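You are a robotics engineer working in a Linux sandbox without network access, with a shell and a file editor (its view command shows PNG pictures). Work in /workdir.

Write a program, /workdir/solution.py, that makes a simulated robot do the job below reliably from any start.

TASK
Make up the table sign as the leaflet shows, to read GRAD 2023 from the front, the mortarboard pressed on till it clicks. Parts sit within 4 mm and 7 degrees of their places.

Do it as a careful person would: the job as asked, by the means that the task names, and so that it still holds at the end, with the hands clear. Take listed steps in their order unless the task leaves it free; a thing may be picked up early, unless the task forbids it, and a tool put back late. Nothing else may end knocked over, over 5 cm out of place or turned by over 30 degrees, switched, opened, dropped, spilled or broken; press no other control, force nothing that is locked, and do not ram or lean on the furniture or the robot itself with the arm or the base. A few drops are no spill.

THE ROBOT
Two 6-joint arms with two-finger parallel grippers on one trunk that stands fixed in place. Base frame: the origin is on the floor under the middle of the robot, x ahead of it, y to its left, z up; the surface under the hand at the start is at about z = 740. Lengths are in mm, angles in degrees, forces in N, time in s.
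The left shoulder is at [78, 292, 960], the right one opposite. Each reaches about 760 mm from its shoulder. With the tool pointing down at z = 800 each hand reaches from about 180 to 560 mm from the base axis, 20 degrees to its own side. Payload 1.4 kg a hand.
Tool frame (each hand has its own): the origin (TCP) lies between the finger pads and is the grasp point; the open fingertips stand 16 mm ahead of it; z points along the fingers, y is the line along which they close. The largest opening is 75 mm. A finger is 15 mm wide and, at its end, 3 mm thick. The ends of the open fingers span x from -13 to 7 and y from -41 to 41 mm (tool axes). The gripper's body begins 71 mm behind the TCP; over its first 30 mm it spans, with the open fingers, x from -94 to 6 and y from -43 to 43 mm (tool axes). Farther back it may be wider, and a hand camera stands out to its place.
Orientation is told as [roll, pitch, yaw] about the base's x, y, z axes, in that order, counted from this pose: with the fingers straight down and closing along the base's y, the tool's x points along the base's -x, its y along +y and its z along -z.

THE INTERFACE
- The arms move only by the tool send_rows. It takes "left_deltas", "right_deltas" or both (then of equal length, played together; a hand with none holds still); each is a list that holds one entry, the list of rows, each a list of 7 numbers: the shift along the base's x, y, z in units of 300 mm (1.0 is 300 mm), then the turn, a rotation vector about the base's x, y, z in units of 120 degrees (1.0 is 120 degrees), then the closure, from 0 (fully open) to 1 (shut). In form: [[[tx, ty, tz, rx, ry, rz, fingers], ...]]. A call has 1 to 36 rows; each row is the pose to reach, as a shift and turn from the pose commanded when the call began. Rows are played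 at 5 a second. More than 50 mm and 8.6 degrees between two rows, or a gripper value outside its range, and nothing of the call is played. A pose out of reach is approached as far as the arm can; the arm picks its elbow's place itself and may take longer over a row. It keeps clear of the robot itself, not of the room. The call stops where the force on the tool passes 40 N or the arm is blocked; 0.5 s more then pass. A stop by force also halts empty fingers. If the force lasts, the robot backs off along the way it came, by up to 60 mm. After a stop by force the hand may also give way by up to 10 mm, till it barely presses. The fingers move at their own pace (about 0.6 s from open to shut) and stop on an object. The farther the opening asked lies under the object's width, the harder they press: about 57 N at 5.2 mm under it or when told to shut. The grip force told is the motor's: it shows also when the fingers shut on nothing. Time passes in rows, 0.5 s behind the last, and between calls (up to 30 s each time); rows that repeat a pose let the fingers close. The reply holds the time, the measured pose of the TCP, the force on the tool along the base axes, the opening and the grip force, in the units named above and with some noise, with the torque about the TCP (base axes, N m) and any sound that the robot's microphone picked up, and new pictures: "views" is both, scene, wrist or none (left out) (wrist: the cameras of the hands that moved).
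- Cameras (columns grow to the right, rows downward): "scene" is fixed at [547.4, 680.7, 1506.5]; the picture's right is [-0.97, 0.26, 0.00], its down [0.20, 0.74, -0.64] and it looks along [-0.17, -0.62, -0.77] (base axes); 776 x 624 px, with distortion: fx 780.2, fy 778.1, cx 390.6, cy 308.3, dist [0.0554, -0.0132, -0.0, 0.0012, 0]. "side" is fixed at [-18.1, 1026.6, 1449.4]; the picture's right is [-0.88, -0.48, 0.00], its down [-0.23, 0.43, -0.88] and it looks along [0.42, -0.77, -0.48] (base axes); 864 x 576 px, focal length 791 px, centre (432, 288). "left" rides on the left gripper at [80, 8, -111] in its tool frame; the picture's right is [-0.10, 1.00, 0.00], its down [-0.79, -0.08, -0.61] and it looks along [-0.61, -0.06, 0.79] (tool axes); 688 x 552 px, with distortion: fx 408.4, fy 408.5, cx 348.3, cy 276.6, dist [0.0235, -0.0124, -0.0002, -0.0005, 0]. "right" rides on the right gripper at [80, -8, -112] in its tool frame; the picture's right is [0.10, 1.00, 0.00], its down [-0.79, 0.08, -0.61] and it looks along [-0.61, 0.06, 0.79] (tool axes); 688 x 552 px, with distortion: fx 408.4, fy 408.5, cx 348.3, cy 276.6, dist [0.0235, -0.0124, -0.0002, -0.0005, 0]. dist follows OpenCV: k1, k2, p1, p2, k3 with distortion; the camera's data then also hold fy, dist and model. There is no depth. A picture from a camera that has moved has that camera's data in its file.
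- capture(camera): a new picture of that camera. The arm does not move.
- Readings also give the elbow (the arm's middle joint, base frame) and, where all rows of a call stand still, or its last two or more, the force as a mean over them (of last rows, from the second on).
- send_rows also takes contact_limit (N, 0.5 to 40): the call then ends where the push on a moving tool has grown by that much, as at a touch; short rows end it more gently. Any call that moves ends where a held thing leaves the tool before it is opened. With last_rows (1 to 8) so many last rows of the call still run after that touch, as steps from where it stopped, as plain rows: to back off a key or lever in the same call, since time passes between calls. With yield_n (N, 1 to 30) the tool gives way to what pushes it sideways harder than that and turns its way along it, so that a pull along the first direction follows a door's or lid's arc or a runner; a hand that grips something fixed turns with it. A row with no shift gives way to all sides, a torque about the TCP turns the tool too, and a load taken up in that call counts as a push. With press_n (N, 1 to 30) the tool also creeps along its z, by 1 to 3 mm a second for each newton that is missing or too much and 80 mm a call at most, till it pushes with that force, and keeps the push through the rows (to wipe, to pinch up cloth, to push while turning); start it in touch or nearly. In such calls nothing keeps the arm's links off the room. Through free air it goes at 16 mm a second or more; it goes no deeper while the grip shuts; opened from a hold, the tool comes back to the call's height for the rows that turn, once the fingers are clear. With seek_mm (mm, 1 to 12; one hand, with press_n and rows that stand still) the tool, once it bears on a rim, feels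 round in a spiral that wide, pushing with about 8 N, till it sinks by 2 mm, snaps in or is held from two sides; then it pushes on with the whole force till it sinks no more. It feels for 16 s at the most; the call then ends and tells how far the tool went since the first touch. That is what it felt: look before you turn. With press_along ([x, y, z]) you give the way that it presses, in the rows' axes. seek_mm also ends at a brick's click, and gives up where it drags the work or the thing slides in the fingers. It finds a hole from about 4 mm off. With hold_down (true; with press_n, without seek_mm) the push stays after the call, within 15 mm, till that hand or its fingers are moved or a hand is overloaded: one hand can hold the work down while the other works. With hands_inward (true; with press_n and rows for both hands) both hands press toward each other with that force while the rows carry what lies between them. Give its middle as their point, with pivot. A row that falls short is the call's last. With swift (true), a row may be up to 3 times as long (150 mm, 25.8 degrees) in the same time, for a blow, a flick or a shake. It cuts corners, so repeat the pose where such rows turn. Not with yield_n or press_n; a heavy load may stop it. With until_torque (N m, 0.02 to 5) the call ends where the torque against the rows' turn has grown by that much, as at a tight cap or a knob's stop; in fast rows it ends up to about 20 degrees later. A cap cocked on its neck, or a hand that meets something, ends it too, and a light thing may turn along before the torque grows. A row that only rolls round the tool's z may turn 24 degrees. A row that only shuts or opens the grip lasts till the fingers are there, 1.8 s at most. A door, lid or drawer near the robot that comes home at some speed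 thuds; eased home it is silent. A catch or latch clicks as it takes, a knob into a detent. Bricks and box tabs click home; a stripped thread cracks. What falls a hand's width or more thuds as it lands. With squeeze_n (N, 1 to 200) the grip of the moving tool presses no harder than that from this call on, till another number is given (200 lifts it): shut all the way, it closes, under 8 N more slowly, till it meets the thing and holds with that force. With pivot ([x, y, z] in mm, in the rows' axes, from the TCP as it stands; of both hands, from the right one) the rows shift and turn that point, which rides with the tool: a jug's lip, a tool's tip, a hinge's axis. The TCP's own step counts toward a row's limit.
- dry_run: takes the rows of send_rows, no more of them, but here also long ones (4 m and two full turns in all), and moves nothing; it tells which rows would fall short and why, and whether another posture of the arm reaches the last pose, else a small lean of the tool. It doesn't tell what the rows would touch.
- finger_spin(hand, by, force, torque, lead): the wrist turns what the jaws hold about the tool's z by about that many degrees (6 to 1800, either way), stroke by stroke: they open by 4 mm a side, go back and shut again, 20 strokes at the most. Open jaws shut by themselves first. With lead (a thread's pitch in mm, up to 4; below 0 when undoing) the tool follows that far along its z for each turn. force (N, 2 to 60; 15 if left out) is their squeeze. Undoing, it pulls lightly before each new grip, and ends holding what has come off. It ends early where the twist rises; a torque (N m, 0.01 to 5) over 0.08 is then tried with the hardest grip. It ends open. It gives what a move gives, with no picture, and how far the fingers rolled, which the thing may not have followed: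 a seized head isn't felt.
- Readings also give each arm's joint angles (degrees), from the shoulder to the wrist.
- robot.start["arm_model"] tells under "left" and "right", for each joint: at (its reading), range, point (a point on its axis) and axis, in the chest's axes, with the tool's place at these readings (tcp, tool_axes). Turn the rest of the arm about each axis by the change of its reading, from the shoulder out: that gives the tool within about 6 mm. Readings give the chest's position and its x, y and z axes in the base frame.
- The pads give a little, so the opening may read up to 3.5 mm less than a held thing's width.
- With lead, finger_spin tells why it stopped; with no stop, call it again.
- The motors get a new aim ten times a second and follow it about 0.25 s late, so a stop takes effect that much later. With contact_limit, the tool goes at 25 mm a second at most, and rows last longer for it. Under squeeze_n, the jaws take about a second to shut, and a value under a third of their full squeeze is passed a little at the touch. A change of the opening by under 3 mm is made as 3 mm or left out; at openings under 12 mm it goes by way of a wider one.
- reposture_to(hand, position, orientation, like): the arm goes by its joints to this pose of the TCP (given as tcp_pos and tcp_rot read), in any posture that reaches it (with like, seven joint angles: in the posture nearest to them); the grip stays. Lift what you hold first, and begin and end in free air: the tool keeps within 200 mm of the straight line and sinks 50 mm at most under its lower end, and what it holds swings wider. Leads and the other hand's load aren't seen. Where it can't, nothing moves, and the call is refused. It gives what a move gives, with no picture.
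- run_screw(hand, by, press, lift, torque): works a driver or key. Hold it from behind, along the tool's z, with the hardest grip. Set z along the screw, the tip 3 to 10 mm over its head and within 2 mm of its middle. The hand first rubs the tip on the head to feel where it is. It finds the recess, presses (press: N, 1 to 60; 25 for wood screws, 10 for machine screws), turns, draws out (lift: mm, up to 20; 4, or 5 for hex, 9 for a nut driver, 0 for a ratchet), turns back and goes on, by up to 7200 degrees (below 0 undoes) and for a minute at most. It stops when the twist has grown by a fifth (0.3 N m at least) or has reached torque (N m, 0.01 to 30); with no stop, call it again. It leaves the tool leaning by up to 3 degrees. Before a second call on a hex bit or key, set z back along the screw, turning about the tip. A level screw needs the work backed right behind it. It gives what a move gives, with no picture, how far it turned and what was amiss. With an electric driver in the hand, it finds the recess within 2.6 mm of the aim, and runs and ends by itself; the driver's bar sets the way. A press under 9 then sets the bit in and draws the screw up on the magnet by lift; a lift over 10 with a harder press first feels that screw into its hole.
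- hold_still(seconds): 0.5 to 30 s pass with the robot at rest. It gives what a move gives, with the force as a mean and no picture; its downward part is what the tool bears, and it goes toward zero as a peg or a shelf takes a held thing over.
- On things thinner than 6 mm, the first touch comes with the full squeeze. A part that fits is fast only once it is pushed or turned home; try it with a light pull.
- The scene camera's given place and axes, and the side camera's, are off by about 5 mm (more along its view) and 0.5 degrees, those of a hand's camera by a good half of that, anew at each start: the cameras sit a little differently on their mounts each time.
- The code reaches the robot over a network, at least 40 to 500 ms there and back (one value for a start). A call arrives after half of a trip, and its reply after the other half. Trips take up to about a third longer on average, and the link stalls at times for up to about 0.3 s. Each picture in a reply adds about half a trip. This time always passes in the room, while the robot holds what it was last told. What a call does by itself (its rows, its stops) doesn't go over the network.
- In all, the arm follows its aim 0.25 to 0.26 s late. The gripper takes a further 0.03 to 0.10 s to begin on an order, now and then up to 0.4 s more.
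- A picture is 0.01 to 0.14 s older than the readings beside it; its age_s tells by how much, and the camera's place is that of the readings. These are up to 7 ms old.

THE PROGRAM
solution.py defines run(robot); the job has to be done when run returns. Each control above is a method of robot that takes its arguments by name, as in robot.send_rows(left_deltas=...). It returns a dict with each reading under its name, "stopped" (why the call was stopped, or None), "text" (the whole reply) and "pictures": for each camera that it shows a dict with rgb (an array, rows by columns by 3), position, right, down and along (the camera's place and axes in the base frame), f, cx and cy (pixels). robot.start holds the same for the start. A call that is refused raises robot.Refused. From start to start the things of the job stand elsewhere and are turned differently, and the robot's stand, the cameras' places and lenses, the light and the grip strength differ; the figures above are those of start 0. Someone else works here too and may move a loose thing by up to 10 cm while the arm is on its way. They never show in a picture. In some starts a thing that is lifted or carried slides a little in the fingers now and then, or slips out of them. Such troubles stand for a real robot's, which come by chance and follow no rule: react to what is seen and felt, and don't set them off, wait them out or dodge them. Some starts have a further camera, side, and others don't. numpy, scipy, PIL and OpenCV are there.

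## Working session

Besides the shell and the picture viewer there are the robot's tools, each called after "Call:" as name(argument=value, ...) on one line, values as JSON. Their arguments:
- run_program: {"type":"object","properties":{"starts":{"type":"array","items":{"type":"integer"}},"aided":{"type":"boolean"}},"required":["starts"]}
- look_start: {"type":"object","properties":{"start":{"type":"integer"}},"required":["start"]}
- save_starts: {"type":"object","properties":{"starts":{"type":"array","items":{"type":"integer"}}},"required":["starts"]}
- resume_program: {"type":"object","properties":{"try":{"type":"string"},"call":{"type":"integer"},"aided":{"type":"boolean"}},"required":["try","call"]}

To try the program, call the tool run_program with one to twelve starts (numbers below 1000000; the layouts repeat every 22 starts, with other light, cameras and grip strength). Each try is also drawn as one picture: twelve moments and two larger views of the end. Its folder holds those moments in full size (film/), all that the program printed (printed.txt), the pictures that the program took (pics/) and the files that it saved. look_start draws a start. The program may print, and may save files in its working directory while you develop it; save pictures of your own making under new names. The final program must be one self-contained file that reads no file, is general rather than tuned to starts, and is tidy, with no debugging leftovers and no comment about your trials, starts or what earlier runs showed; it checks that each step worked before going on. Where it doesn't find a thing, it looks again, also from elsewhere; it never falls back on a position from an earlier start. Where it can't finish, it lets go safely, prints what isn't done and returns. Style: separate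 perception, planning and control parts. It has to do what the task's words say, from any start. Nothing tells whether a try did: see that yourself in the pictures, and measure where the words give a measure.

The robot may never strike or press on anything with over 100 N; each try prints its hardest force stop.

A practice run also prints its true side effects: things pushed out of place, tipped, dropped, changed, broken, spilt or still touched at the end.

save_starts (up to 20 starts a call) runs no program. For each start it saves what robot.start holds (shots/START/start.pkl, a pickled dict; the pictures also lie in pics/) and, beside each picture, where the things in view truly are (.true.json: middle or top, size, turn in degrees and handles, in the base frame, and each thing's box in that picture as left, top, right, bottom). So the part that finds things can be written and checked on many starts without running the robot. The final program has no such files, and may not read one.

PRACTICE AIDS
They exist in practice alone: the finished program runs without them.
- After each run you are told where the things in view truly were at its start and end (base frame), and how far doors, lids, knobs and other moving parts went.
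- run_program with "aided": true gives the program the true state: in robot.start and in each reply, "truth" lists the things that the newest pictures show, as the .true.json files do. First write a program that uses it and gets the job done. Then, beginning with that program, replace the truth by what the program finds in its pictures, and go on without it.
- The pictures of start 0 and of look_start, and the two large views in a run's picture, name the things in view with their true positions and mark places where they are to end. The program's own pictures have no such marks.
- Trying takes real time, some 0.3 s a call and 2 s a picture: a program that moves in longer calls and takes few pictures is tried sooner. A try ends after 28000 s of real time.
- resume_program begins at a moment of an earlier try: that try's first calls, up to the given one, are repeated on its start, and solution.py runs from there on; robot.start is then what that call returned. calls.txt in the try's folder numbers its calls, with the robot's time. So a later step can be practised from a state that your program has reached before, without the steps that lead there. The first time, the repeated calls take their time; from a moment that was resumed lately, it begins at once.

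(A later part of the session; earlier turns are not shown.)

```bash
cd /workdir; cat src/h_control.py; cat dev/hooks.py; cat dev/lib.py; cat dev/lg.sh; python3 dev/sm.py 030
```

```text
# ======================================================================================
# Control
# ======================================================================================

# The longest shift and turn of a row.
BRISK, STEADY, GENTLE = (36.0, 7.5), (14.0, 3.0), (4.0, 1.0)
MOST_ROWS = 36


class Trouble(Exception):
    """A step didn't work."""


def friction_lag(hand, q, way):
    """How far friction keeps each joint behind its aim as it turns one way or the other."""
    load = abs(gravity_levers(hand, q))
    return ((0.16, 0, 0, 0.26, 0.28, 0.22)
            + load * np.where(way > 0, (0, 0.28, 0.21, 0.3, 0.3, 0), (0, 0.4, 0.31, 0.3, 0.3, 0)))


def spaced(start, end, pose_at, pace):
    """The points of a straight line at which the tool's poses are no more than a row apart."""
    count = 1
    while True:
        points = np.linspace(start, end, count + 1)
        poses = [pose_at(point) for point in points]
        excess = np.max([np.divide(apart(a, b), pace) for a, b in zip(poses, poses[1:])])
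        if excess <= 1:
            return list(points[1:])
        count = max(count + 1, int(count * excess))


class Rig:
    """Moves the arms and takes pictures, and keeps the world up to date with the replies."""

    def __init__(self, robot, world, planner):
        self.robot, self.world, self.planner, self.arms = robot, world, planner, world.arms
        self._guess_aims()
        self.openings = dict.fromkeys(HANDS, FULL_OPENING)
        self.widths = {}
        self.clicked = False

    def _guess_aims(self):
        """Rows count from the last aim, which is only roughly known at first and after a stop."""
        self.aims = {hand: arm.read for hand, arm in self.arms.items()}
        self.aim_is_exact = dict.fromkeys(HANDS, False)

    def _take(self, reply):
        self.world.take(reply)
        self.clicked |= any(word in str(reply.get("heard")) for word in ("click", "snap"))
        for hand in HANDS:
            part = self.world.held(hand)
            if part is not None and abs(self.arms[hand].opening - self.widths[hand]) > 4:
                self.world.lose(part)
                raise Trouble(f"the {part.kind} slipped from the {hand} hand")

    def play(self, hand, poses):
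        """Sends the aim through some poses, as they are read."""
        for first in range(0, len(poses), MOST_ROWS):
            chunk = poses[first:first + MOST_ROWS]
            steps = np.array([difference(T, self.aims[hand]) for T in chunk])
            closure = np.full(len(chunk), 1 - self.openings[hand] / FULL_OPENING)
            rows = np.c_[steps[:, :3] / 300, steps[:, 3:] / 120, closure]
            reply = self.robot.send_rows(**{hand + "_deltas": [rows.tolist()]})
            self.aims[hand] = chunk[-1]
            stop = reply["stopped"] or next((key for key in reply if "out of reach" in key), None)
            try:
                self._take(reply)
            finally:
                if stop:
                    self._guess_aims()
            if stop:
                raise Trouble(f"the {hand} arm didn't get there: {stop}")

    def _follow(self, hand, qs):
        """Moves through joint readings, aiming ahead of each joint by its friction."""
        last = self.arms[hand].q
        lead = np.nan_to_num(joint_angles(hand, self.aims[hand]) - last)
        if not np.all(joint_room(np.array(qs)) > -10):
            raise Trouble(f"the {hand} arm can't reach")
        aims = []
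        for q in qs:
            way = np.sign(q - last) * (abs(q - last) > 0.03)
            lag = friction_lag(hand, q, way)
            lead = np.where(way == 0, lead, way * np.clip(way * lead, 0.9 * lag, 2.2 * lag))
            last = np.where(way == 0, last, q)
            aims.append(tool_pose(hand, last + lead))
        poses, before = [], self.aims[hand]
        for aim in aims:
            poses += [between(before, aim, share)
                      for share in spaced(0, 1, functools.partial(between, before, aim), (48, 8.4))]
            before = aim
        self.play(hand, poses + poses[-1:] * 2)

    def ease_off(self, hand):
        """Sets a hand's aim outright to the pose that it has, so that it presses on nothing."""
        T = self.arms[hand].read
        orientation = Rotation.from_matrix((T @ DOWN)[:3, :3]).as_euler("xyz", degrees=True)
        try:
            reply = self.robot.reposture_to(hand=hand, position=T[:3, 3].tolist(),
                                            orientation=orientation.tolist())
        except self.robot.Refused:
            return
        self.aims[hand], self.aim_is_exact[hand] = T, True
        self._take(reply)

    def travel(self, hand, q, opening=None):
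        """Goes to joint readings by a free route, opening as asked on the way."""
        arm = self.arms[hand]
        if not self.aim_is_exact[hand] and arm.pose[2, 3] > TABLE_Z + 40:
            self.ease_off(hand)
        opening = self.openings[hand] if opening is None else opening
        route = self.planner.route(hand, q, max(opening, arm.opening))
        if route is None:
            raise Trouble(f"no free route for the {hand} arm")
        self.openings[hand] = opening
        qs, pose_at = [], functools.partial(tool_pose, hand)
        for start, end in zip([arm.q, *route], route):
            leg = [start] + spaced(start, end, pose_at, BRISK)
            qs += [0.65 * start + 0.35 * leg[1], *leg[1:-1], 0.35 * leg[-2] + 0.65 * end, end]
        self._follow(hand, qs)

    def park(self, hand):
        """Takes a hand out of the way, after the other if that one bars it."""
        if abs(self.arms[hand].q - PARKED).max() > 3:
            if self.planner.route(hand, PARKED, self.arms[hand].opening) is None:
                self.travel(other(hand), PARKED)
            self.travel(hand, PARKED)

    def glide(self, hand, T, pace=STEADY):
        """Moves the tool in a straight line to a true pose."""
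        arm = self.arms[hand]
        pose_at = functools.partial(between, arm.pose, T)
        shares = [0.0] + spaced(0, 1, pose_at, pace)
        shares.insert(-1, 0.3 * shares[-2] + 0.7)
        qs = arm.angles(np.array([pose_at(share) for share in shares]))
        self._follow(hand, list(qs[1:] - qs[0] + arm.q))

    def settle(self, hand, T, tolerance, point=(0.0, 0.0, 0.0), slack=1.0):
        """Glides to a pose, and corrects till a point of the tool is within a tolerance of it.

        Its height may be off by slack times as much.
        """
        for count in range(6):
            now = self.arms[hand].pose
            miss = np.linalg.norm((apply(now, point) - apply(T, point)) / (1, 1, slack))
            if miss < tolerance * (1 + 0.1 * count) and apart(now, T)[1] < 0.6 + tolerance / 2:
                return
            if count >= 2 and apart(now, T)[0] > 14 - 1.5 * count:
                raise Trouble(f"the {hand} hand is held up")
            self.glide(hand, T)

    def drag(self, hand, T):
        """Glides to a pose against a load, aiming beyond it by as much as the tool falls short."""
        arm, aim = self.arms[hand], T
        for _ in range(3):
            self.glide(hand, aim)
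            aim = nudged(aim, difference(T, arm.pose))
            if is_near(arm.pose, T, 10, 4) or not joint_room(arm.angles(aim)) > 0:
                return

    def stroke(self, hand, way, depth=20.0):
        """Bears down with the fingertips, draws them along, and eases off."""
        corners = [shift(*offset) @ self.aims[hand]
                   for offset in (0 * Z, -depth * Z, way - depth * Z, way)]
        self.play(hand, [between(a, b, share) for a, b in zip(corners, corners[1:])
                         for share in spaced(0, 1, functools.partial(between, a, b), GENTLE) + [1]])

    def set_opening(self, hand, opening):
        self.openings[hand] = opening
        self.play(hand, [self.aims[hand]] * 4)

    def grip(self, hand, width):
        """Shuts the fingers, and tells whether they hold something of that width."""
        self.set_opening(hand, 0.0)
        self.widths[hand] = self.arms[hand].opening
        return -5 < self.widths[hand] - width < 2.5

    def _aim_for_force(self, hand, point):
        """The function from a force at a point of the tool to the aim that exerts it."""
        q, aim = self.arms[hand].q, joint_angles(hand, self.aims[hand])
        return lambda force: tool_pose(hand, aim + joint_leads(hand, q, point, force))

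    def wiggle(self, hand, point, down=7.0, sideways=0.7):
        """Pushes down lightly at a point of the tool while urging it round in circles."""
        aim = self._aim_for_force(hand, point)
        shares = np.clip(np.minimum(np.arange(24) / 6, np.arange(21, -3, -1) / 3), 0, 1)
        self.play(hand, [aim(apply(rot_z(45 * i), share * np.array([sideways, 0, -down])))
                         for i, share in enumerate(shares)])

    def press(self, hand, point, forces):
        """Presses straight down with one force after another till something clicks; eases off."""
        aim = self._aim_for_force(hand, point)

        def ramp(start, end):
            count = int(abs(end - start) / 2.5) + 2
            return [aim(-force * Z) for force in np.linspace(start, end, count)]

        self.clicked = False
        try:
            for before, force in zip((0, *forces), forces):
                self.play(hand, ramp(before, force) + ramp(force, force))
                if self.clicked:
                    break
            self.play(hand, ramp(force, 0) + ramp(0, 0))
        except Trouble:
            self.ease_off(hand)
            if not self.clicked:
                raise

    def picture(self, camera):
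        return self.world.develop(camera, self.robot.capture(camera=camera)["pictures"][camera])

    def look(self, cameras, first=()):
        """Takes pictures, and gives the best fit of each thing that they show."""
        scores = {}
        for camera in cameras:
            for thing, score in self.world.observe(self.picture(camera), first).items():
                scores[thing] = max(score, scores.get(thing, 0))
        return scores


# ---- DEV HOOKS
import time as _time, pickle as _pickle, traceback as _tb
np.set_printoptions(precision=1,suppress=True,linewidth=250)
_KIND={'sign plinth':'plinth','mortarboard':'cap','g-shaped letter':'G','r-shaped letter':'R','a-shaped letter':'A','d-shaped letter':'D','two-shaped numeral':'2','zero-shaped numeral':'0','three-shaped numeral':'3'}
_S={'n':0,'pic':0,'clock':0,'moves':[],'calls':0}
_log=open('log.txt','w')
def _p(*a): print(f"[{_S['calls']} {_S['clock']:.0f}]",*a,file=_log,flush=True)
def _draw(world,pic,scale=1.25,gamma=0.7):
    im=(255*(pic.rgb[...,::-1]/255.)**gamma).astype(np.uint8)
    im=cv2.resize(im,None,fx=scale,fy=scale,interpolation=cv2.INTER_CUBIC)
    back=inverse(world.cameras[pic.camera].pose)
    for t in world.things:
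        if not t.known: continue
        T=back@t.pose;o=visible_outline(pic,t.shape,T,world._screens(pic,[t]))
        if len(o.points)==0: continue
        px,n,_=project_outline(pic,o,T);off,w=nearest_edges(pic,px,n,1.5)
        for p,ok in zip(px[::2],((w>0)&(abs(off)<0.8))[::2]): cv2.circle(im,tuple(np.round(((p+0.5)*scale-0.5)*16).astype(int)),10,(0,255,0) if ok else (0,0,255),-1,cv2.LINE_AA,4)
    return im[::-1,::-1] if pic.camera in HANDS else im
def _wrap(cls,name,post=None,pre=None):
    f=getattr(cls,name)
    def g(self,*a,**k):
        c=pre(self,*a,**k) if pre else None
        r=f(self,*a,**k)
        if post: post(self,r,c,*a,**k)
        return r
    setattr(cls,name,g)
def _rel(w,t):
    if not t.known: return '?'
    if t is w.plinth or t.parent is None: return f"{t.middle}@{heading(t.pose[:,0]):.0f}"
    T=inverse(w.plinth.pose)@t.pose if w.plinth.known else t.pose
    s=min((s for k,s in SEATS if k==t.kind),key=lambda s:apart(s,T)[0]);d=difference(T,s)
    return f"seat{d}" if np.linalg.norm(d[:3])<70 else f"held{difference(t.local,_S.get('l0',t.local))}"
def _obs(w,r,c,pic,first=()):
    _S['pic']+=1
    lost=[t.kind for t in w.things if c[0][t] and not t.known];new=[t.kind for t in w.things if not c[0][t] and t.known]
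    _p('   pic',_S['pic'],pic.camera,' '.join(f"{t.kind[:2]}{'*' if t in first else ''}:{s:.2f}" for t,s in r.items()),'| MISS' if any(t not in r for t in first) else '',('LOST',lost) if lost else '',('NEW',new) if new else '',' '.join(t.kind+_rel(w,t) for t in first if t is not w.plinth or len(first)==1),f"{_time.process_time()-c[1]:.1f}s")
    if DRAW: cv2.imwrite(f"o{_S['pic']:03d}_{pic.camera}.jpg",_draw(w,pic),[1,80])
_wrap(World,'observe',_obs,lambda w,*a,**k:({t:t.known for t in w.things},_time.process_time()))
_wrap(Arm,'take',lambda a,r,c,reply:setattr(a,'force',np.array(reply[a.hand+'_force'])))
_wrap(World,'attach',lambda w,r,c,part,*a:_S.update(l0=part.local))
_wrap(World,'confirm',lambda w,r,c,pic,t:_p('   confirm',t.kind,r))
def _gl(rig,r,c,hand,T,*a,**k):
    arm=rig.arms[hand];_p('   glide',hand[0],f"{apart(c,T)[0]:.1f} err",difference(arm.pose,T),'F',arm.force,'w',arm.opening)
_wrap(Rig,'glide',_gl,lambda rig,hand,*a,**k:rig.arms[hand].pose)
_wrap(Rig,'travel',lambda rig,r,c,hand,q,*a:_p('   travel',hand[0],q.round(),'err',(rig.arms[hand].q-q).round(2).tolist(),rig.arms[hand].pose[:3,3]))
_wrap(Rig,'grip',lambda rig,r,c,hand,w:_p('   grip',hand[0],w,rig.arms[hand].opening,r,'moved',difference(rig.arms[hand].pose,c)),lambda rig,hand,w:rig.arms[hand].pose)
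_wrap(Rig,'press',lambda rig,r,c,hand,*a,**k:_p('   press',hand[0],a,k,'moved',difference(rig.arms[hand].pose,c),'F',rig.arms[hand].force),lambda rig,hand,*a,**k:rig.arms[hand].pose)
_wrap(Rig,'wiggle',lambda rig,r,c,hand,*a,**k:_p('   wiggle',hand[0],'moved',difference(rig.arms[hand].pose,c),'F',rig.arms[hand].force),lambda rig,hand,*a,**k:rig.arms[hand].pose)
def _gname(g):
    L=g.local;p=apply(L,9*Z)
    return f"{'xyz'[np.argmax(abs(L[:3,1]))]}{p.round().astype(int).tolist()}z{L[:3,2].round(2).tolist()}c{np.sign(L[2,0]):+.0f}o{g.opening:.0f}"
def _nm(x):
    if isinstance(x,Thing): return x.kind
    if isinstance(x,Reach): return f"{x.hand} {_gname(x.grasp)} m{x.merit:.0f}"
    if isinstance(x,Handover): return f"{_gname(x.grasp)} m{x.merit:.0f}"
    if isinstance(x,Pull): return f'{x.way} {_nm(x.reach)}'
    if isinstance(x,Slide): return f"goal {x.goal[:2,3]}@{heading(x.goal[:,0]):.0f} clear {x.in_the_way} {x.reach and _nm(x.reach)}"
    return str(x) if isinstance(x,(int,str)) else ''
for _n in JOBSTEPS:
    if hasattr(Job,_n): _wrap(Job,_n,None,lambda job,*a,_n=_n,**k:_p(_n.upper(),*map(_nm,a)))
_wrap(Planner,'slide',lambda pl,r,c,*a,**k:_p('SLIDE',r and _nm(r)))
_wrap(Planner,'pull',lambda pl,r,c,*a,**k:_p('PULLPLAN',r and _nm(r)))
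_wrap(World,'find_leaflet',lambda w,r,c,*a:_p('leaflet',w.leaflet.known and (w.leaflet.pose[:2,3],heading(w.leaflet.pose[:,0]))))
class _Robot:
    def __init__(s,robot): s.r=robot;s.start=robot.start;s.Refused=robot.Refused
    def __getattr__(s,name):
        def f(**k):
            if _S['calls']>globals().get('CALL_CAP',1000) or _time.process_time()>globals().get('CPU_CAP',420): raise KeyboardInterrupt('dev cap')
            r=getattr(s.r,name)(**k);_S['calls']+=1;_S['clock']=r.get('clock',_S['clock'])
            extra=[l for l in r.get('text','').split('\n') if l.split(':')[0] not in r or 'sound' in l]
            if name!='capture' and (r.get('stopped') or any(w in r['text'].lower() for w in ('sound','click','thud','short','felt','sank'))): _p('   !!',name,r.get('stopped'),[l for l in r['text'].split('\n') if not l.startswith(('left','right','chest','clock'))][:6])
            if name!='capture': _S['moves'].append((name,k,{a:b for a,b in r.items() if a not in('pictures','text')},dict(_S['job'].rig.aims) if 'job' in _S else None))
            return r
        return f
_print=print
def print(*a,**k):
    _print(*a,**k)
    if 'file' not in k: _p('PRINT',*a)
    import sys
    if 'file' not in k and sys.exc_info()[0] not in (None,Trouble): _p(_tb.format_exc())
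def _begin(job):
    _S.update(job=job)
_wrap(Job,'run',None,_begin)
_run=run
def run(robot):
    t0=_time.process_time()
    try: _run(_Robot(robot))
    except BaseException: _print(_tb.format_exc()[-600:]);_p(_tb.format_exc())
    _print(f"calls {_S['calls']} pics {_S['pic']} clock {_S['clock']:.0f} cpu {_time.process_time()-t0:.0f}")
    _pickle.dump(_S['moves'],open('moves.pkl','wb'))
def _owners(job):
    w=job.world;return list(w.arms.values())+w.things+[w.leaflet]+list(w.cameras.values())
def _snap(job,name):
    o=_owners(job);r=job.rig
    st=[{k:(o.index(v) if k=='parent' and v is not None else v) for k,v in x.__dict__.items() if k!='shape'} for x in o]
    _pickle.dump((st,job.world.filter.covariance,{k:getattr(r,k) for k in('aims','aim_is_exact','openings','widths','clicked')},job.grasp and tuple(job.grasp),list(job.world.cameras),_S['pic']),open(f"s{_S['calls']:04d}.pkl",'wb'))
for _n in ('advance','hand_over','seat','insert','pick','lay_down'): _wrap(Job,_n,None,lambda job,*a,_n=_n,**k:_snap(job,_n))
if globals().get('SNAP'):
    import base64 as _b64,zlib as _z
    _init=Job.__init__
    def _restore(job,robot):
        st,cov,rig,grasp,cams,npic=_pickle.loads(_z.decompress(_b64.b64decode(SNAP)))
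        robot.start=dict(robot.start,pictures={c:robot.r.capture(camera=c)['pictures'][c] for c in cams})
        global CAMERAS;keep=CAMERAS;CAMERAS=cams
        _init(job,robot);o=_owners(job);CAMERAS=keep
        for x,d in zip(o,st): x.__dict__.update({k:(o[v] if k=='parent' and v is not None else v) for k,v in d.items()})
        job.world.filter.covariance=cov;job.rig.__dict__.update(rig);job.grasp=grasp and Grasp(*grasp);_S.update(pic=npic,calls=SNAP_CALL+len(cams),job=job)
        job.start=dict(robot.start);job.world.find_leaflet=lambda *a:None
    Job.__init__=_restore
if globals().get('EXPERIMENT'): exec(EXPERIMENT)
import glob as _g,os as _o
_o.environ.setdefault('OPENBLAS_NUM_THREADS','1')
for _f in sorted(_g.glob('/workdir/src/*.py')): exec(compile(open(_f).read(),_f,'exec'))
import sys,pickle,json,time
sys.path.insert(0,'/workdir/dev')
from mont import mont
np.set_printoptions(precision=2,suppress=True,linewidth=220)
KIND={'sign plinth':'plinth','mortarboard':'cap','g-shaped letter':'G','r-shaped letter':'R','a-shaped letter':'A','d-shaped letter':'D','two-shaped numeral':'2','zero-shaped numeral':'0','three-shaped numeral':'3'}
def true_things(s):
    out={}
    for f in _g.glob(f'/workdir/shots/{s}/pics/*.true.json'):
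        for t in json.load(open(f))['things']:
            if t['name'] not in KIND: continue
            k=KIND[t['name']];sh=shape_of(k);x,y=t['centre'][:2];T=sh.resting(rot_z(t['yaw'])@sh.rests[0],x,y)
            if k=='cap': T=T@shift(0,2,0)
            out[k,x,y]=(k,T)
    return list(out.values())
def draw(world,pic,scale=1.5,gamma=0.7,seen=None):
    im=(255*(pic.rgb[...,::-1]/255.)**gamma).astype(np.uint8);im[pic.screen>0,2]//=2
    im=cv2.resize(im,None,fx=scale,fy=scale,interpolation=cv2.INTER_CUBIC)
    back=inverse(world.cameras[pic.camera].pose)
    def dot(p,c): cv2.circle(im,tuple(np.round(((p+0.5)*scale-0.5)*16).astype(int)),10,c,-1,cv2.LINE_AA,4)
    for t in world.things:
        if not t.known: continue
        T=back@t.pose;o=visible_outline(pic,t.shape,T,world._screens(pic,[t]))
        if len(o.points)==0: continue
        px,n,_=project_outline(pic,o,T);off,w=nearest_edges(pic,px,n,1.5)
        for p,ok in zip(px,(w>0)&(abs(off)<0.8)): dot(p,(0,255,0) if ok else (0,0,255))
    if world.leaflet.known:
        P=apply(back@world.leaflet.pose@rot_y(30),shell((0,-210,0),(0,210,297),6));P=P[pic.shows(P)]
        L=apply(inverse(back@world.leaflet.pose@rot_y(30)),P);P=P[(abs(L[:,1])>209)|(L[:,2]<1)|(L[:,2]>296)]
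        for p in pic.project(P): dot(p,(255,0,255))
    return im
def restore(run,call):
    """World and job state from a snapshot"""
    st,cov,rig,grasp,cams,npic=pickle.load(open(f'/workdir/runs/{run}/s{call:04d}.pkl','rb'))
    n=run.split('start')[1];n=n if _o.path.exists(f'/workdir/shots/{n}') else 0;s=pickle.load(open(f'/workdir/shots/{n}/start.pkl','rb'));s['pictures']={c:s['pictures'][c] for c in cams}
    global CAMERAS;keep=CAMERAS;CAMERAS=cams
    w=World(s);CAMERAS=keep;o=list(w.arms.values())+w.things+[w.leaflet]+list(w.cameras.values())
    for x,d in zip(o,st): x.__dict__.update({k:(o[v] if k=='parent' and v is not None else v) for k,v in d.items()})
    for t in w.things: t.handled=getattr(t,'tumbled',t.handled)
    w.filter.covariance=cov;w.grasp=grasp and Grasp(*grasp);return w
def picture_at(run,call,w):
    caps=[int(l.split()[0]) for l in open(f'/workdir/runs/{run}/calls.txt') if 'capture' in l]
    fs=sorted((f for f in _g.glob(f'/workdir/runs/{run}/pics/*.png') if '/000_' not in f),key=lambda f:int(f.split('/')[-1].split('_')[0]));assert len(fs)==len(caps),(len(fs),len(caps))
    f=fs[caps.index(call)];cam=f.split('_')[-1][:-4]
    d=json.load(open(f[:-3]+'json'));d=d.get('camera',d) if isinstance(d.get('camera'),dict) else d;d['rgb']=cv2.imread(f)[...,::-1]
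    return w.develop(cam,d)
def catch_up(run,w,call):
    """arm readings as they were at a call"""
    t=[float(l.split()[1]) for l in open(f'/workdir/runs/{run}/calls.txt') if l.split()[0]==str(call)][0]
    m=[r for n,k,r,a in pickle.load(open(f'/workdir/runs/{run}/moves.pkl','rb')) if r['clock']<=t+0.05]
    w.take(m[-1])
#!/bin/bash
# usage: lg.sh run from_call to_call
awk -v a=$2 -v b=$3 '{n=substr($1,2)+0} /^\[/ && n>=a && n<=b' /workdir/runs/$1/log.txt | sed -E 's/ (G|R|A|D|2|0|3|ca):0\.[0-9]+//g; s/ err \[[-0-9., ]+\] \[/ [/; s/  +/ /g; s/\[ /[/g' | grep -v 'travel . \[-20. -5' | cut -c1-${4:-170}
030_start215  slide rel(2) lay(2) rel(cap) lay(cap) G@96. R@143. A@191. D@241. 2@287. 0@335. 2@385. 3@434.w. cap@480. <502:The sign is made up.>
030_start217  slide rel(2) lost10['2'] <10:the 2 isn't where it was> slide rel(2) lay(2) rel(cap) lay(cap) !!86 <86:the G slipped from the right hand> rel(G) <105:the G had to be drawn into the open> rel(G) <131:the G had to be drawn into the open> rel(G) <149:the G had to be drawn into the open> rel(G) <165:the G had to be drawn into the open> rel(G) <185:the G had to be drawn into the open> G@217. !!250 <250:the R slipped from the left hand> R@281. lost297['2'] A@327. lost335['3'] D@375. 2@418.w. 0@475. <511:no free route for the left arm> 2@525.w 3@572.w. cap@621. <644:The sign is made up.>
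030_start218  slide G@53. R@97. !!130 <130:the A slipped from the right hand> A@159. D@206. 2@249. 0@294. 2@338. 3@386. rel(cap) lay(cap) cap@432. <455:The sign is made up.>
030_start219  slide rel(R) lay(R) rel(0) lay(0) rel(2) lay(2) rel(cap) lay(cap) !!82 <82:the left arm didn't get there: left hand out of reach, approached as far as the arm can> G@121. R@167. A@218. D@263. 2@307.w.w. 0@377. 2@422. 3@466. cap@497.w <523:The sign is made up.>
030_start222  slide rel(2) lay(2) rel(cap) lay(cap) G@89. R@132. A@177. D@222. 2@268. 0@314. 2@361. 3@403.w. cap@445. <468:The sign is made up.>
030_start223  slide rel(2) lay(2) !!70 <70:the G slipped from the right hand> <81:the G isn't where it was> <91:the G isn't where it was> G@139. <165:the R isn't where it was> <172:the R isn't where it was> <182:the R isn't where it was> <204:the R isn't where it was> R@234. <259:the A isn't where it was> A@286.w D@331. 2@374. 0@423. 2@468.w. !!524 <524:the 3 slipped from the right hand> <535:the 3 isn't where it was> <545:the 3 isn't where it was> <564:the 3 isn't where it was> <574:the 3 isn't where it was> lay(3) <598:the right hand is held up> <626:the 3 isn't where it should be> lay(3) <684:can't find the 3> 3@747. rel(cap) lay(cap) cap@799. <826:The sign is made up.>
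030_start224  slide G@50. R@102. A@151. D@195. 2@240. 0@291.w. 2@348. 3@396.w. cap@446. <468:The sign is made up.>
030_start225  slide rel(cap) lay(cap) lost25['plinth'] <25:the plinth isn't where it was> G@56. R@104. A@150. D@197.w 2@245. 0@291. 2@338.w 3@389. cap@420. <445:The sign is made up.>
030_start226  G@33. rel(R) lay(R) R@97. A@141. D@191. 2@235. 0@278. 2@323.w.w.w 3@391. cap@424. <448:The sign is made up.>
030_start227  rel(G) lay(G) G@53. R@100.w. A@155.w lost182['D'] <182:the D isn't where it was> D@212. 2@255.w 0@302. 2@352. 3@401. rel(cap) lay(cap) cap@449. <474:The sign is made up.>
030_start228  slide rel(R) lay(R) rel(2) lay(2) rel(cap) lay(cap) G@99. R@145. lost198['2'] A@199. D@251. 2@294.w. 0@356.w 2@407. 3@450.w cap@484. <509:The sign is made up.>
030_start229  slide rel(cap) lay(cap) G@170. R@264. A@354. D@449. 2@540. <609:can't find the 0> <660:can't find the 0> <711:can't find the 0>
```

```bash
cd /workdir; ls runs/030_start229 | head -30; grep -n "3:0" runs/030_start229/log.txt | cut -c1-150 | head -60
```

```text
calls.txt
film
film.png
log.txt
o001_scene.jpg
o002_left.jpg
o003_right.jpg
o004_scene.jpg
o005_left.jpg
o006_right.jpg
o007_left.jpg
o008_scene.jpg
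o009_right.jpg
o010_scene.jpg
o011_left.jpg
o012_scene.jpg
o013_right.jpg
o014_scene.jpg
o015_left.jpg
o016_scene.jpg
o017_right.jpg
o018_scene.jpg
o019_left.jpg
o020_scene.jpg
o021_right.jpg
o022_scene.jpg
o023_left.jpg
o024_scene.jpg
o025_right.jpg
o026_scene.jpg
4:[0 0]    pic 3 right G:0.81 ca:0.95 pl:0.70 2:0.86 2:0.73 3:0.57 D:0.87     0.8s
14:[10 24]    pic 8 scene 2:0.76 R:0.79 D:0.84 G:0.71 3:0.58 pl:0.74     1.5s
23:[17 46]    pic 11 left 3:0.56 2:0.81 D:0.69 R:0.73 pl:0.75     0.4s
34:[26 65]    pic 16 scene pl:0.81 R:0.77 2:0.77 D:0.85 3:0.59 2:0.72     1.8s
38:[29 76]    pic 17 right 2:0.71 3:0.59 pl:0.75 D:0.79     0.2s
43:[33 87]    pic 19 left D:0.89 R:0.83 3:0.69 2:0.84 pl:0.67     1.3s
44:[34 87]    pic 20 scene R:0.77 2:0.78 D:0.85 3:0.59 A:0.74 G:0.72 pl:0.76     1.0s
64:[50 127]    pic 28 scene 2:0.77 ca:0.72 A:0.70 3:0.58 2:0.67 G:0.71 pl:0.78 D:0.85     1.4s
116:[95 223]    pic 44 scene R:0.77 2:0.77 D:0.85 3:0.58 pl:0.79     2.0s
125:[102 247]    pic 47 left 3:0.66 2:0.84 D:0.75 R:0.62     1.5s
126:[103 247]    pic 48 scene R:0.76 2:0.78 A:0.69 D:0.85 3:0.58 G:0.72 pl:0.75     2.0s
136:[111 268]    pic 52 scene R:0.77 2:0.78 A:0.73 D:0.84 3:0.60 G:0.69 pl:0.76 ca:0.85     2.2s
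145:[118 292]    pic 55 left 2:0.80 R:0.89 3:0.59     0.6s
146:[119 292]    pic 56 scene R:0.78 2:0.77 3:0.58 D:0.85 G:0.73 pl:0.80     1.7s
155:[126 314]    pic 59 left 2:0.73 3:0.71 pl:0.86     0.2s
166:[135 332]    pic 64 scene 2:0.77 A:0.75 3:0.58 2:0.72 G:0.72 ca:0.84 pl:0.80     1.8s
194:[159 385]    pic 73 left G*:0.71 3:0.64 D:0.75 2:0.72 R:0.68    Gheld[-2.1 -0.1 -0.7  0.4 -0.7  0.3] 0.4s
225:[189 440]    pic 84 left 3:0.61 2:0.72 pl:0.85     1.1s
230:[193 449]    pic 87 scene R:0.79 2:0.79 pl:0.76 3:0.58 D:0.85 2:0.69 ca:0.79     1.7s
239:[200 472]    pic 90 left 3:0.63 2:0.80 D:0.75 R:0.74 pl:0.96     1.1s
250:[209 490]    pic 95 scene R:0.78 2:0.77 A:0.74 3:0.58 D:0.84 pl:0.78     1.7s
260:[217 514]    pic 99 scene R:0.78 2:0.77 A:0.74 3:0.58 D:0.85 pl:0.78     1.6s
280:[233 553]    pic 107 scene 2:0.77 A:0.69 3:0.58 2:0.72 ca:0.97     1.4s
289:[240 575]    pic 110 scene 2:0.79 A:0.70 3:0.58 D:0.86 2:0.74 R:0.81 pl:0.94 ca:0.88     1.1s
317:[267 623]    pic 120 right pl*:0.81 2:0.70 3:0.56 D:0.86 | MISS   Rseat[ 2.5 -0.7 44.3 -0.2 -0.3 -0. ] 0.6s
324:[272 632]    pic 123 right pl*:0.83 R*:0.81 2:0.72 3:0.57 D:0.83    Rseat[-0.6 -0.2 18.1  0.1 -0.3  0.3] 0.3s
339:[286 662]    pic 130 scene pl:0.79 2:0.76 D:0.86 3:0.58     1.9s
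348:[293 685]    pic 133 left 3:0.63 2:0.82 D:0.78 pl:0.88     0.8s
349:[294 685]    pic 134 scene 2:0.75 A:0.74 3:0.59 D:0.84 pl:0.78     1.7s
359:[302 706]    pic 138 scene pl:0.81 2:0.78 A:0.72 3:0.58 D:0.86 ca:0.74     1.8s
369:[310 727]    pic 142 scene 2:0.76 A:0.71 3:0.59 D:0.85 pl:0.78     1.7s
378:[317 747]    pic 145 left 3:0.60 2:0.74 D:0.72 pl:0.64     0.6s
389:[326 763]    pic 150 scene 2:0.78 A:0.73 3:0.58 2:0.71 pl:0.90 D:0.85     1.2s
418:[353 815]    pic 161 right A*:0.80 2:0.72 3:0.59 D:0.84 pl:0.75    Aheld[-0.   0.3 -0.2 -0.1  0.  -0. ] 0.9s
443:[375 856]    pic 170 left 3:0.60 2:0.74 pl:0.85     0.8s
448:[379 864]    pic 173 scene pl:0.79 2:0.75 3:0.59 D:0.85 ca:0.67 2:0.67     1.7s
457:[386 887]    pic 176 left 3:0.63 2:0.81 D:0.75 pl:0.93     1.1s
458:[387 887]    pic 177 scene 3:0.55 D:0.82 2:0.75 pl:0.81 2:0.78     1.5s
468:[395 906]    pic 181 scene 2:0.77 3:0.58 D:0.84 pl:0.80 ca:0.78     1.5s
478:[403 927]    pic 185 scene 2:0.77 3:0.58 D:0.83 pl:0.81     1.4s
487:[410 947]    pic 188 left 3:0.56 2:0.75 D:0.70 pl:0.67     0.4s
498:[419 964]    pic 193 scene 2:0.78 3:0.58 2:0.70 pl:0.81     1.1s
507:[426 986]    pic 196 scene 2:0.77 2:0.74 ca:0.79 pl:0.74 3:0.69 D:0.86     1.6s
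556:[472 1070]    pic 216 scene 2:0.77 3:0.59 pl:0.81     1.7s
565:[479 1094]    pic 219 left 3:0.65 2:0.85     1.0s
566:[480 1094]    pic 220 scene 2:0.78 3:0.58 pl:0.78     1.9s
576:[488 1114]    pic 224 scene 2:0.77 3:0.59 pl:0.77     1.7s
586:[496 1136]    pic 228 scene 2:0.75 3:0.58 pl:0.85     0.9s
595:[503 1157]    pic 231 left 3:0.60 2:0.73 pl:0.66     0.2s
596:[504 1157]    pic 232 scene 3:0.57 2:0.69 pl:0.83     1.9s
606:[512 1173]    pic 236 scene 2:0.78 3:0.56 2:0.73 pl:0.89     1.2s
658:[560 1268]    pic 256 left 3:0.59 2:0.74 pl:0.88     1.3s
663:[564 1277]    pic 259 scene 2:0.78 3:0.58 pl:0.80 ca:0.74     1.7s
672:[571 1301]    pic 262 left 3:0.60 2:0.84 pl:0.95     0.5s
673:[572 1301]    pic 263 scene 3:0.56 pl:0.77     2.1s
683:[580 1322]    pic 267 scene 2:0.77 3:0.57 pl:0.80     1.9s
693:[588 1343]    pic 271 scene 2:0.79 3:0.58 pl:0.94     0.9s
702:[595 1363]    pic 274 left 2:0.70 3:0.75     0.1s
703:[596 1363]    pic 275 scene 3:0.59 pl:0.83     1.9s
713:[604 1380]    pic 279 scene 2:0.77 3:0.58 pl:0.99     1.5s
```

```bash
cd /workdir; dev/lg.sh 030_start223 515 750 200
```

```text
[515 1124] travel r [-16. 35. 100. 15. 79. -18.] [518.9 -411.8 816. ]
[516 1124] pic 225 scene pl:0.79 0.1s
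[517 1124] pic 226 right 3*:0.68 3[547.9 -409.2 748. ]@-87 0.1s
[517 1124] confirm 3 True
[518 1127] glide r 36.6 err [0.8 0. 1.3 -0. -0.1 0.3] F [-0.9 -0.1 1.4] w 58.0
[519 1127] pic 227 right 3*:0.78 3[548. -409.3 748. ]@-87 0.1s
[520 1130] glide r 21.2 err [-1. 0.5 -0.7 -0.2 0. -0.2] F [-0.6 -0.1 2.6] w 58.0
[521 1132] grip r 36.0 35.0 True moved [0.4 1. -0. 0.3 -0.2 0.2]
[522 1134] glide r 55.0 err [-0.9 0.4 -3. 0.1 0.5 0. ] F [0.7 0.4 -2.1] w 35.0
[523 1134] pic 228 right 3*:0.69 3held[-2. 0.1 1.3 0.1 0.1 0.6] 0.1s
[523 1134] HAND_OVER 3 y[-3, 0, 48]z[-0.34, -0.0, -0.94]c-1o30 m37
[524 1140] !! send_rows stopped in row 19 (right hand): the held thing left the tool; the commanded pose is now the measured one ['heard: thud', 'stopped in row 19 (right hand): the held thing left th
[524 1140] PRINT Trouble: the 3 slipped from the right hand
[524 1140] SURVEY
[527 1146] pic 229 scene pl:0.85 ('NEW', ['3']) 2.0s
[528 1146] pic 230 left 0.1s
[529 1146] pic 231 right pl:0.76 0.2s
[529 1146] COME_DOWN 3 right x[0, -5, 8]z[0.0, 0.64, 0.77]c-1o58 m80
[530 1157] travel r [21. 55. 72. 13. 53. -38.] [582.1 -22.7 812.2]
[531 1157] pic 232 scene pl:0.76 0.1s
[532 1157] pic 233 right 3*:0.76 3[589.7 8.9 748. ]@-20 0.1s
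[532 1157] confirm 3 True
[533 1161] glide r 34.8 err [-0.6 1.1 1. -0.2 -0. 0.3] F [-0.4 0.5 1.1] w 58.6
[534 1161] pic 234 right | MISS 3[589.7 8.9 748. ]@-20 0.1s
[535 1164] glide r 55.0 err [-1.4 1.2 -3.1 0.3 0.4 -0.3] F [0.5 -0.7 -2. ] w 58.6
[535 1164] PRINT Trouble: the 3 isn't where it was
[535 1164] SURVEY
[537 1169] pic 235 scene pl:0.83 0.1s
[538 1169] pic 236 left 0.1s
[539 1169] pic 237 right pl:0.75 0.2s
[539 1169] COME_DOWN 3 right x[0, -5, 8]z[0.0, 0.64, 0.77]c-1o58 m83
[540 1178] travel r [21. 55. 72. 13. 53. -38.] [577.9 -20.9 814.1]
[541 1178] pic 238 scene pl:0.77 0.1s
[542 1178] pic 239 right 3*:0.79 3[589.8 9. 747.9]@-20 0.1s
[542 1178] confirm 3 True
[543 1182] glide r 36.3 err [-1.8 -1.8 -4. -0.4 0.4 -0. ] F [-1.2 -0.5 2. ] w 58.6
[544 1182] pic 240 right | MISS 3[589.8 9. 747.9]@-20 0.1s
[545 1185] glide r 55.0 err [-0.3 0.5 -2.5 -0.1 0.4 -0. ] F [0.5 0.5 -1.9] w 58.6
[545 1185] PRINT Trouble: the 3 isn't where it was
[545 1185] START_AFRESH
[546 1190] SURVEY
[547 1190] pic 241 scene 1.0s
[548 1190] pic 242 left 0.0s
[549 1190] pic 243 right 0.5s
[549 1190] GLANCE left 
[551 1199] travel l [39. 21. 80. 61. 93. -60.] [413.3 74.8 981.1]
[552 1199] pic 244 left ('NEW', ['plinth', 'G', 'R', 'A', 'D', '2', '0', '2', '3']) 1.2s
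[553 1199] pic 245 scene ('NEW', ['cap']) 0.5s
[554 1206] GLANCE right 
[555 1211] travel r [40. 24. 73. 69. 91. -82.] [419.3 -61.7 997.5]
[556 1211] pic 246 right pl:0.69 0.4s
[557 1211] pic 247 scene pl:0.77 0.3s
[558 1219] COME_DOWN 3 right x[0, -5, 8]z[0.0, 0.64, 0.77]c-1o58 m82
[559 1226] travel r [21. 55. 71. 14. 53. -37.] [581.9 -23.3 813.6]
[560 1226] pic 248 scene pl:0.79 0.1s
[561 1226] pic 249 right 3*:0.77 3[589. 9.5 748. ]@-20 0.1s
[561 1226] confirm 3 True
[562 1230] glide r 38.5 err [1.1 0.6 1.7 -0. -0. 0.2] F [0.3 -0.8 1. ] w 58.0
[563 1230] pic 250 right | MISS 3[589. 9.5 748. ]@-20 0.1s
[564 1233] glide r 55.0 err [-2. 0.8 -2.5 0. 0.3 0.3] F [0.5 0.4 -1.6] w 58.0
[564 1233] PRINT Trouble: the 3 isn't where it was
[564 1233] SURVEY
[566 1238] pic 251 scene pl:0.79 0.2s
[567 1238] pic 252 left 0.1s
[568 1238] pic 253 right pl:0.73 0.2s
[568 1238] COME_DOWN 3 right x[0, -5, 8]z[0.0, 0.64, 0.77]c-1o58 m99
[569 1247] travel r [21. 55. 72. 13. 53. -37.] [579.2 -21.9 813.5]
[570 1247] pic 254 scene pl:0.77 0.1s
[571 1247] pic 255 right 3*:0.79 3[588.6 8.9 748. ]@-20 0.1s
[571 1247] confirm 3 True
[572 1251] glide r 35.3 err [-0.1 -0. -0.5 -0.1 0.1 0. ] F [0.1 0.3 0.7] w 58.0
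[573 1251] pic 256 right | MISS 3[588.6 8.9 748. ]@-20 0.1s
[574 1254] glide r 55.0 err [-1. 0.9 -2.3 -0. 0.4 0.2] F [-0.4 0.7 -1.7] w 58.0
[574 1254] PRINT Trouble: the 3 isn't where it was
[574 1254] SURVEY
[576 1259] pic 257 scene pl:0.80 0.1s
[577 1259] pic 258 left 0.1s
[578 1259] pic 259 right pl:0.74 0.2s
[578 1259] COME_DOWN 3 right x[0, -5, 8]z[0.0, 0.64, 0.77]c-1o46 m97
[579 1269] travel r [21. 55. 72. 13. 53. -37.] [580.1 -21.6 814.4]
[580 1269] pic 260 scene pl:0.76 0.1s
[581 1269] pic 261 right 3*:0.76 3[588.6 9.1 748. ]@-20 0.1s
[581 1269] confirm 3 True
[582 1273] glide r 36.1 err [2.4 1. 3.6 0.5 -0.4 0.3] F [0.7 0.4 0.5] w 45.9
[583 1273] pic 262 right 3*:0.57 3[588.7 9.2 748. ]@-20 0.1s
[584 1275] glide r 4.1 err [-3.8 -1.3 -3.5 -0.2 1. -0.2] F [3.4 1.2 -1.8] w 45.9
[585 1277] glide r 5.3 err [-0.9 1.3 0.3 0.1 -0.2 0.1] F [2.7 0.6 -0.3] w 45.9
[586 1279] glide r 20.4 err [1.2 2.6 4.5 0.2 -0.7 0.6] F [-2.7 -2.1 0.2] w 45.9
[587 1280] glide r 5.4 err [-2.1 0.2 -1.4 -0.1 0.1 0.1] F [-1.5 -0.3 -0.1] w 45.9
[588 1282] glide r 2.5 err [-1.6 0.3 -1.5 -0.1 0.3 0.1] F [-3.9 -1.3 0.6] w 45.9
[589 1284] glide r 2.2 err [-0.9 -0. -0.3 -0.1 0.3 -0. ] F [-0.5 -0.2 -1.8] w 45.9
[590 1285] grip r 36.0 35.0 True moved [1.8 0.4 2. 0.1 -0.6 -0.1]
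[591 1288] glide r 55.0 err [0.2 0.3 -0.6 -0. 0.1 0.1] F [0. 0. -1.5] w 35.0
[592 1288] pic 263 right 3*:0.55 3held[-1.2 0. -2.5 -0.2 -2.8 0. ] 0.1s
[592 1288] LAY_DOWN 3 7
[593 1292] travel r [8. 31. 118. -15. 73. -16.] [526.8 -193.3 815.5]
[594 1294] glide r 55.9 err [3.6 0.6 5.6 0.2 -1.2 -0.1] F [-1. -0.4 2.4] w 35.0
[595 1296] glide r 6.7 err [5.1 1.2 5.2 0.4 -1.3 0.1] F [-3.6 0. 2.4] w 35.0
[596 1297] glide r 7.3 err [5.3 0.8 4.7 0.5 -1.3 0.1] F [-1.4 -0.6 5.3] w 35.0
[597 1299] glide r 7.1 err [5.6 0.4 4.5 0.4 -1.4 -0.1] F [0.9 -0.6 4. ] w 35.0
[598 1301] glide r 7.2 err [5.8 0.5 4.4 0.2 -1.6 0.1] F [-0.4 -1. 3.8] w 35.0
[598 1301] PRINT Trouble: the right hand is held up
[601 1306] glide r 55.0 err [-1.4 0.5 -1.6 -0. 0.2 0.1] F [0.5 0. -1. ] w 46.2
[602 1306] pic 264 right 3*:0.76 3[554.6 -178.4 748. ]@-60 0.1s
[602 1306] SURVEY
[604 1311] pic 265 scene pl:0.80 0.1s
[605 1311] pic 266 left 0.0s
[606 1311] pic 267 right pl:0.76 0.2s
[606 1311] COME_DOWN 3 right x[0, -3, 8]z[0.0, 0.98, 0.17]c-1o58 m113
[607 1319] travel r [13. 56. 59. 54. 86. -18.] [533.6 -192. 816.5]
[608 1319] pic 268 scene pl:0.76 0.1s
[609 1319] pic 269 right 3*:0.79 3[554.4 -178.5 748.2]@-60 0.0s
[609 1319] confirm 3 True
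[610 1323] glide r 36.7 err [2.5 0.5 0.7 0.1 -0.3 0.3] F [1.9 1.1 1.7] w 58.0
[611 1323] pic 270 right 3*:0.76 3[554.3 -178.6 748.2]@-60 0.1s
[612 1325] glide r 2.6 err [-0.3 0.9 -3.6 0. 0. 0. ] F [3.5 0.8 -0.8] w 58.0
[613 1327] glide r 3.7 err [0.2 0.4 1.4 0.1 -0.2 0. ] F [-0.3 0.8 -1.1] w 58.0
[614 1329] glide r 21.4 err [2.6 -1.3 4.1 -0. -0.4 -0. ] F [0.2 -0.4 1.6] w 58.0
[615 1330] glide r 5.0 err [0.4 -1.9 0.1 -0.1 -0.1 -0.1] F [-1.7 -0.5 2.1] w 58.0
[616 1332] glide r 1.9 err [0. -1.8 0.2 -0. 0. -0.2] F [-4.1 -1. 0.7] w 58.0
[617 1334] grip r 36.0 35.3 True moved [0.1 1. 0.2 0.2 0.1 -0. ]
[618 1336] glide r 55.0 err [-1.3 0.1 -3.9 0. 0.6 -0. ] F [-0.8 0. -2.2] w 35.0
[619 1336] pic 271 right 3*:0.75 3held[-1.4 0.1 1.4 0.3 -0.9 -0.3] 0.1s
[619 1336] HAND_OVER 3 y[-2, 0, 47]z[-0.17, -0.0, -0.98]c-1o30 m38
[620 1342] travel r [63. 67. 51. 1. 99. -45.] [422.9 292.8 853.7]
[621 1342] pic 272 right 3*:0.72 3held[-0.3 0. -0.2 0.2 2.5 -0.1] 0.2s
[623 1353] travel l [-38. 45. 89. 84. 42. 91.] [411.1 382.1 896.2]
[624 1353] pic 273 left | MISS 3held[-0.3 0. -0.2 0.2 2.5 -0.1] 0.1s
[624 1353] WATCH_FACE left 3
[625 1358] travel l [-42. 9. 103. 67. 47. 39.] [356.9 392.8 1009.7]
[626 1358] pic 274 left | MISS 3held[-0.3 0. -0.2 0.2 2.5 -0.1] 0.2s
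[626 1358] PRINT Trouble: the 3 isn't where it should be
[626 1358] LAY_DOWN 3 7
[628 1368] travel r [67. 47. 75. 44. 88. -4.] [241.2 124.1 817.8]
[629 1370] glide r 55.4 err [0.5 -0.1 1.1 -0. -0.2 -0. ] F [1.3 3.5 0.4] w 35.0
[631 1374] glide r 55.0 err [-0.6 -0.4 -1.9 -0.3 0.1 0.1] F [0.9 -0.4 -2. ] w 58.0
[632 1374] pic 275 right 3*:0.76 3[250.2 148.6 748. ]@-20 0.1s
[632 1374] START_AFRESH
[633 1382] SURVEY
[634 1382] pic 276 scene 0.6s
[635 1382] pic 277 left 0.0s
[636 1382] pic 278 right 0.5s
[636 1382] GLANCE left 
[637 1389] travel l [38. 27. 78. 61. 85. -38.] [401.5 54.1 948.3]
[638 1389] pic 279 left ('NEW', ['plinth', 'G', 'R', 'A', 'D', '2', '0', '2']) 1.0s
[639 1389] pic 280 scene ('NEW', ['cap']) 1.8s
[640 1398] GLANCE right 
[641 1403] travel r [41. 18. 105. 17. 97. -91.] [472.5 -25.8 947.5]
[642 1403] pic 281 right 0.1s
[643 1403] pic 282 scene pl:0.75 5.0s
[644 1415] GLANCE left 
[645 1418] travel l [-7. 22. 89. 62. 90. 26.] [426.9 323.3 933.6]
[646 1418] pic 283 left 0.0s
[647 1418] pic 284 scene pl:0.83 4.9s
[648 1427] GLANCE right 
[649 1430] travel r [-8. 27. 87. 61. 81. 38.] [433.2 -303.4 909.2]
[650 1430] pic 285 right 0.1s
[651 1430] pic 286 scene pl:0.78 3.2s
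[652 1438] GLANCE left 
[653 1441] travel l [22. 24. 93. 66. 74. 18.] [343. 127.8 916. ]
[654 1441] pic 287 left pl:0.82 0.2s
[655 1441] pic 288 scene pl:0.81 4.6s
[656 1451] GLANCE right 
[657 1455] travel r [23. 7. 116. 45. 70. 23.] [305.2 -119.7 906.2]
[658 1455] pic 289 right pl:0.80 2.3s
[659 1455] pic 290 scene pl:0.77 5.9s
[660 1468] GLANCE left 
[661 1472] travel l [26. 26. 96. 18. 104. -76.] [555. 141.1 946.1]
[662 1472] pic 291 left 2.0s
[663 1472] pic 292 scene pl:0.83 3.6s
[664 1484] GLANCE right 
[665 1489] travel r [25. 32. 92. 20. 103. -93.] [576. -156.7 905.4]
[666 1489] pic 293 right 0.4s
[667 1489] pic 294 scene pl:0.76 2.6s
[668 1498] GLANCE left 
[669 1501] travel l [4. 6. 108. 68. 95. 6.] [311.4 295.4 940. ]
[670 1501] pic 295 left 1.1s
[671 1501] pic 296 scene pl:0.85 4.8s
[672 1511] GLANCE right 
[673 1514] travel r [-1. 0. 114. 56. 97. -48.] [343.4 -361.3 943.2]
[674 1514] pic 297 right pl:0.87 1.2s
[675 1514] pic 298 scene pl:0.77 4.8s
[676 1524] GLANCE left 
[677 1528] travel l [4. 32. 90. 36. 109. -68.] [534.1 353.6 901.2]
[678 1528] pic 299 left 0.0s
[679 1528] pic 300 scene pl:0.79 5.0s
[680 1538] GLANCE right 
[681 1542] travel r [-20. 40. 75. 47. 73. 65.] [549.4 -389.3 898.8]
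[682 1542] pic 301 right 0.4s
[683 1542] pic 302 scene pl:0.75 1.2s
[684 1549] PRINT Trouble: can't find the 3
[684 1549] SURVEY
[685 1549] pic 303 scene pl:0.80 4.7s
[686 1549] pic 304 left 2.0s
[687 1549] pic 305 right pl:0.77 0.6s
[687 1549] GLANCE left 
[688 1562] travel l [23. 35. 83. 56. 76. 73.] [425.2 56.7 895.1]
[689 1562] pic 306 left 0.1s
[690 1562] pic 307 scene pl:0.78 3.0s
[691 1571] GLANCE right 
[692 1576] travel r [46. 39. 75. 54. 109. -53.] [443.3 -39.2 896.2]
[693 1576] pic 308 right pl:0.81 0.2s
[694 1576] pic 309 scene pl:0.74 3.1s
[695 1586] GLANCE left 
[696 1589] travel l [-5. 30. 72. 68. 90. -18.] [464.5 348.1 951. ]
[697 1589] pic 310 left 0.5s
[698 1589] pic 311 scene pl:0.82 2.8s
[699 1597] GLANCE right 
[700 1600] travel r [3. 23. 93. 49. 97. -44.] [462.7 -334.9 913.1]
[701 1600] pic 312 right pl:0.86 1.8s
[702 1600] pic 313 scene pl:0.76 1.9s
[703 1608] GLANCE left 
[704 1612] travel l [37. 24. 88. 63. 93. -29.] [369.2 93.6 924.8]
[705 1612] pic 314 left pl:0.77 0.2s
[706 1612] pic 315 scene pl:0.81 2.5s
[707 1620] GLANCE right 
[708 1625] travel r [43. 32. 75. 62. 84. -74.] [407.2 -19.3 928.3]
[709 1625] pic 316 right pl:0.86 0.7s
[710 1625] pic 317 scene pl:0.77 3.1s
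[711 1635] GLANCE left 
[712 1640] travel l [24. 42. 73. 40. 101. -91.] [587.4 149. 909.6]
[713 1640] pic 318 left 0.0s
[714 1640] pic 319 scene pl:0.83 4.1s
[715 1650] GLANCE right 
[716 1654] travel r [33. 39. 80. 43. 110. -66.] [514.6 -119. 888.6]
[717 1654] pic 320 right pl:0.76 0.9s
[718 1654] pic 321 scene pl:0.77 2.4s
[719 1663] GLANCE left 
[720 1667] travel l [-4. 8. 112. 57. 91. -67.] [355.4 363.8 914.1]
[721 1667] pic 322 left ('NEW', ['3']) 0.4s
[722 1667] pic 323 scene pl:0.82 0.1s
[723 1672] COME_DOWN 3 left x[0, -5, 8]z[-0.0, 0.87, -0.5]c+1o58 m153
[724 1678] travel l [30. 7. 139. 32. 60. -80.] [249.9 135.6 817.1]
[725 1678] pic 324 scene pl:0.81 0.1s
[726 1678] pic 325 left 3*:0.82 pl:0.84 3[254.2 149.1 748. ]@-21 0.1s
[726 1678] confirm 3 True
[727 1682] glide l 38.3 err [-0.1 -0.5 -1.8 -0. 0. -0. ] F [0.1 0.2 1.1] w 58.0
[728 1682] pic 326 left 3*:0.72 pl:0.86 3[254. 148.9 747.9]@-21 0.1s
[729 1684] glide l 18.6 err [-0.4 -0.1 0.2 0. 0.1 -0.1] F [0.7 0.2 0.3] w 58.0
[730 1686] grip l 36.0 35.0 True moved [-0.3 -0.1 -0.2 -0.1 0. -0. ]
[731 1688] glide l 55.0 err [-2.1 0.3 -1.8 0.1 0.3 -0.2] F [-0.4 0.3 -1.7] w 35.0
[732 1688] pic 327 left 3*:0.67 pl:0.80 3held[-0.2 -0.3 0.2 0.7 -0.2 0.3] 0.2s
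[732 1688] HAND_OVER 3 y[0, 0, 47]z[-0.0, -0.0, -1.0]c+0o30 m75
[733 1696] travel l [-7. 23. 106. 59. 77. 59.] [369.5 260.5 873.7]
[734 1696] pic 328 left 3*:0.60 3held[-0. -0.2 -0.1 0.6 -0.1 0.3] 0.1s
[736 1706] travel r [66. 30. 97. 5. 91. -94.] [337.1 189.1 930.7]
[737 1706] pic 329 right 3*:0.75 3held[-0.1 -0.2 -0. 0.5 -0.1 0.3] 0.1s
[738 1706] pic 330 left 3*:0.61 3held[-0.1 -0.2 -0.1 0.4 -0.2 0.2] 0.1s
[739 1709] glide r 25.9 err [-2.9 2. -0.8 0.2 0.1 0.4] F [-1.6 -2.3 0.8] w 30.1
[740 1711] glide r 3.6 err [0.5 0.3 0.4 -0.1 -0.1 -0.1] F [-0.9 0.8 -0.9] w 30.1
[741 1711] pic 331 right | MISS 3held[-0.1 -0.2 -0.1 0.4 -0.2 0.2] 0.0s
[742 1714] glide r 28.3 err [-0.5 -0.5 -0. 0. -0.2 -0.2] F [-2.1 -3.7 0.2] w 30.1
[743 1716] grip r 16.0 15.5 True moved [0.4 0.4 0.4 0.1 0.1 0.3]
[745 1720] glide l 50.0 err [1.2 0.4 1. -0.2 0.2 0.2] F [-0.8 -0.2 -1.7] w 58.0
[746 1720] pic 332 left 3*:0.77 3held[-0.9 0.2 0.2 -0.5 -0.3 0.4] 0.1s
[747 1720] pic 333 right | MISS 3held[-0.9 0.2 0.2 -0.5 -0.3 0.4] 0.0s
[747 1720] SEAT 3 7
[749 1729] travel r [53. 41. 78. 60. 89. -77.] [353.3 15.5 848.2]
[750 1729] pic 334 right pl*:0.84 | MISS 3seat[0.9 0.4 42.4 0.2 -0.2 0.3] 0.1s
[750 1729] WATCH_FACE left 3
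```

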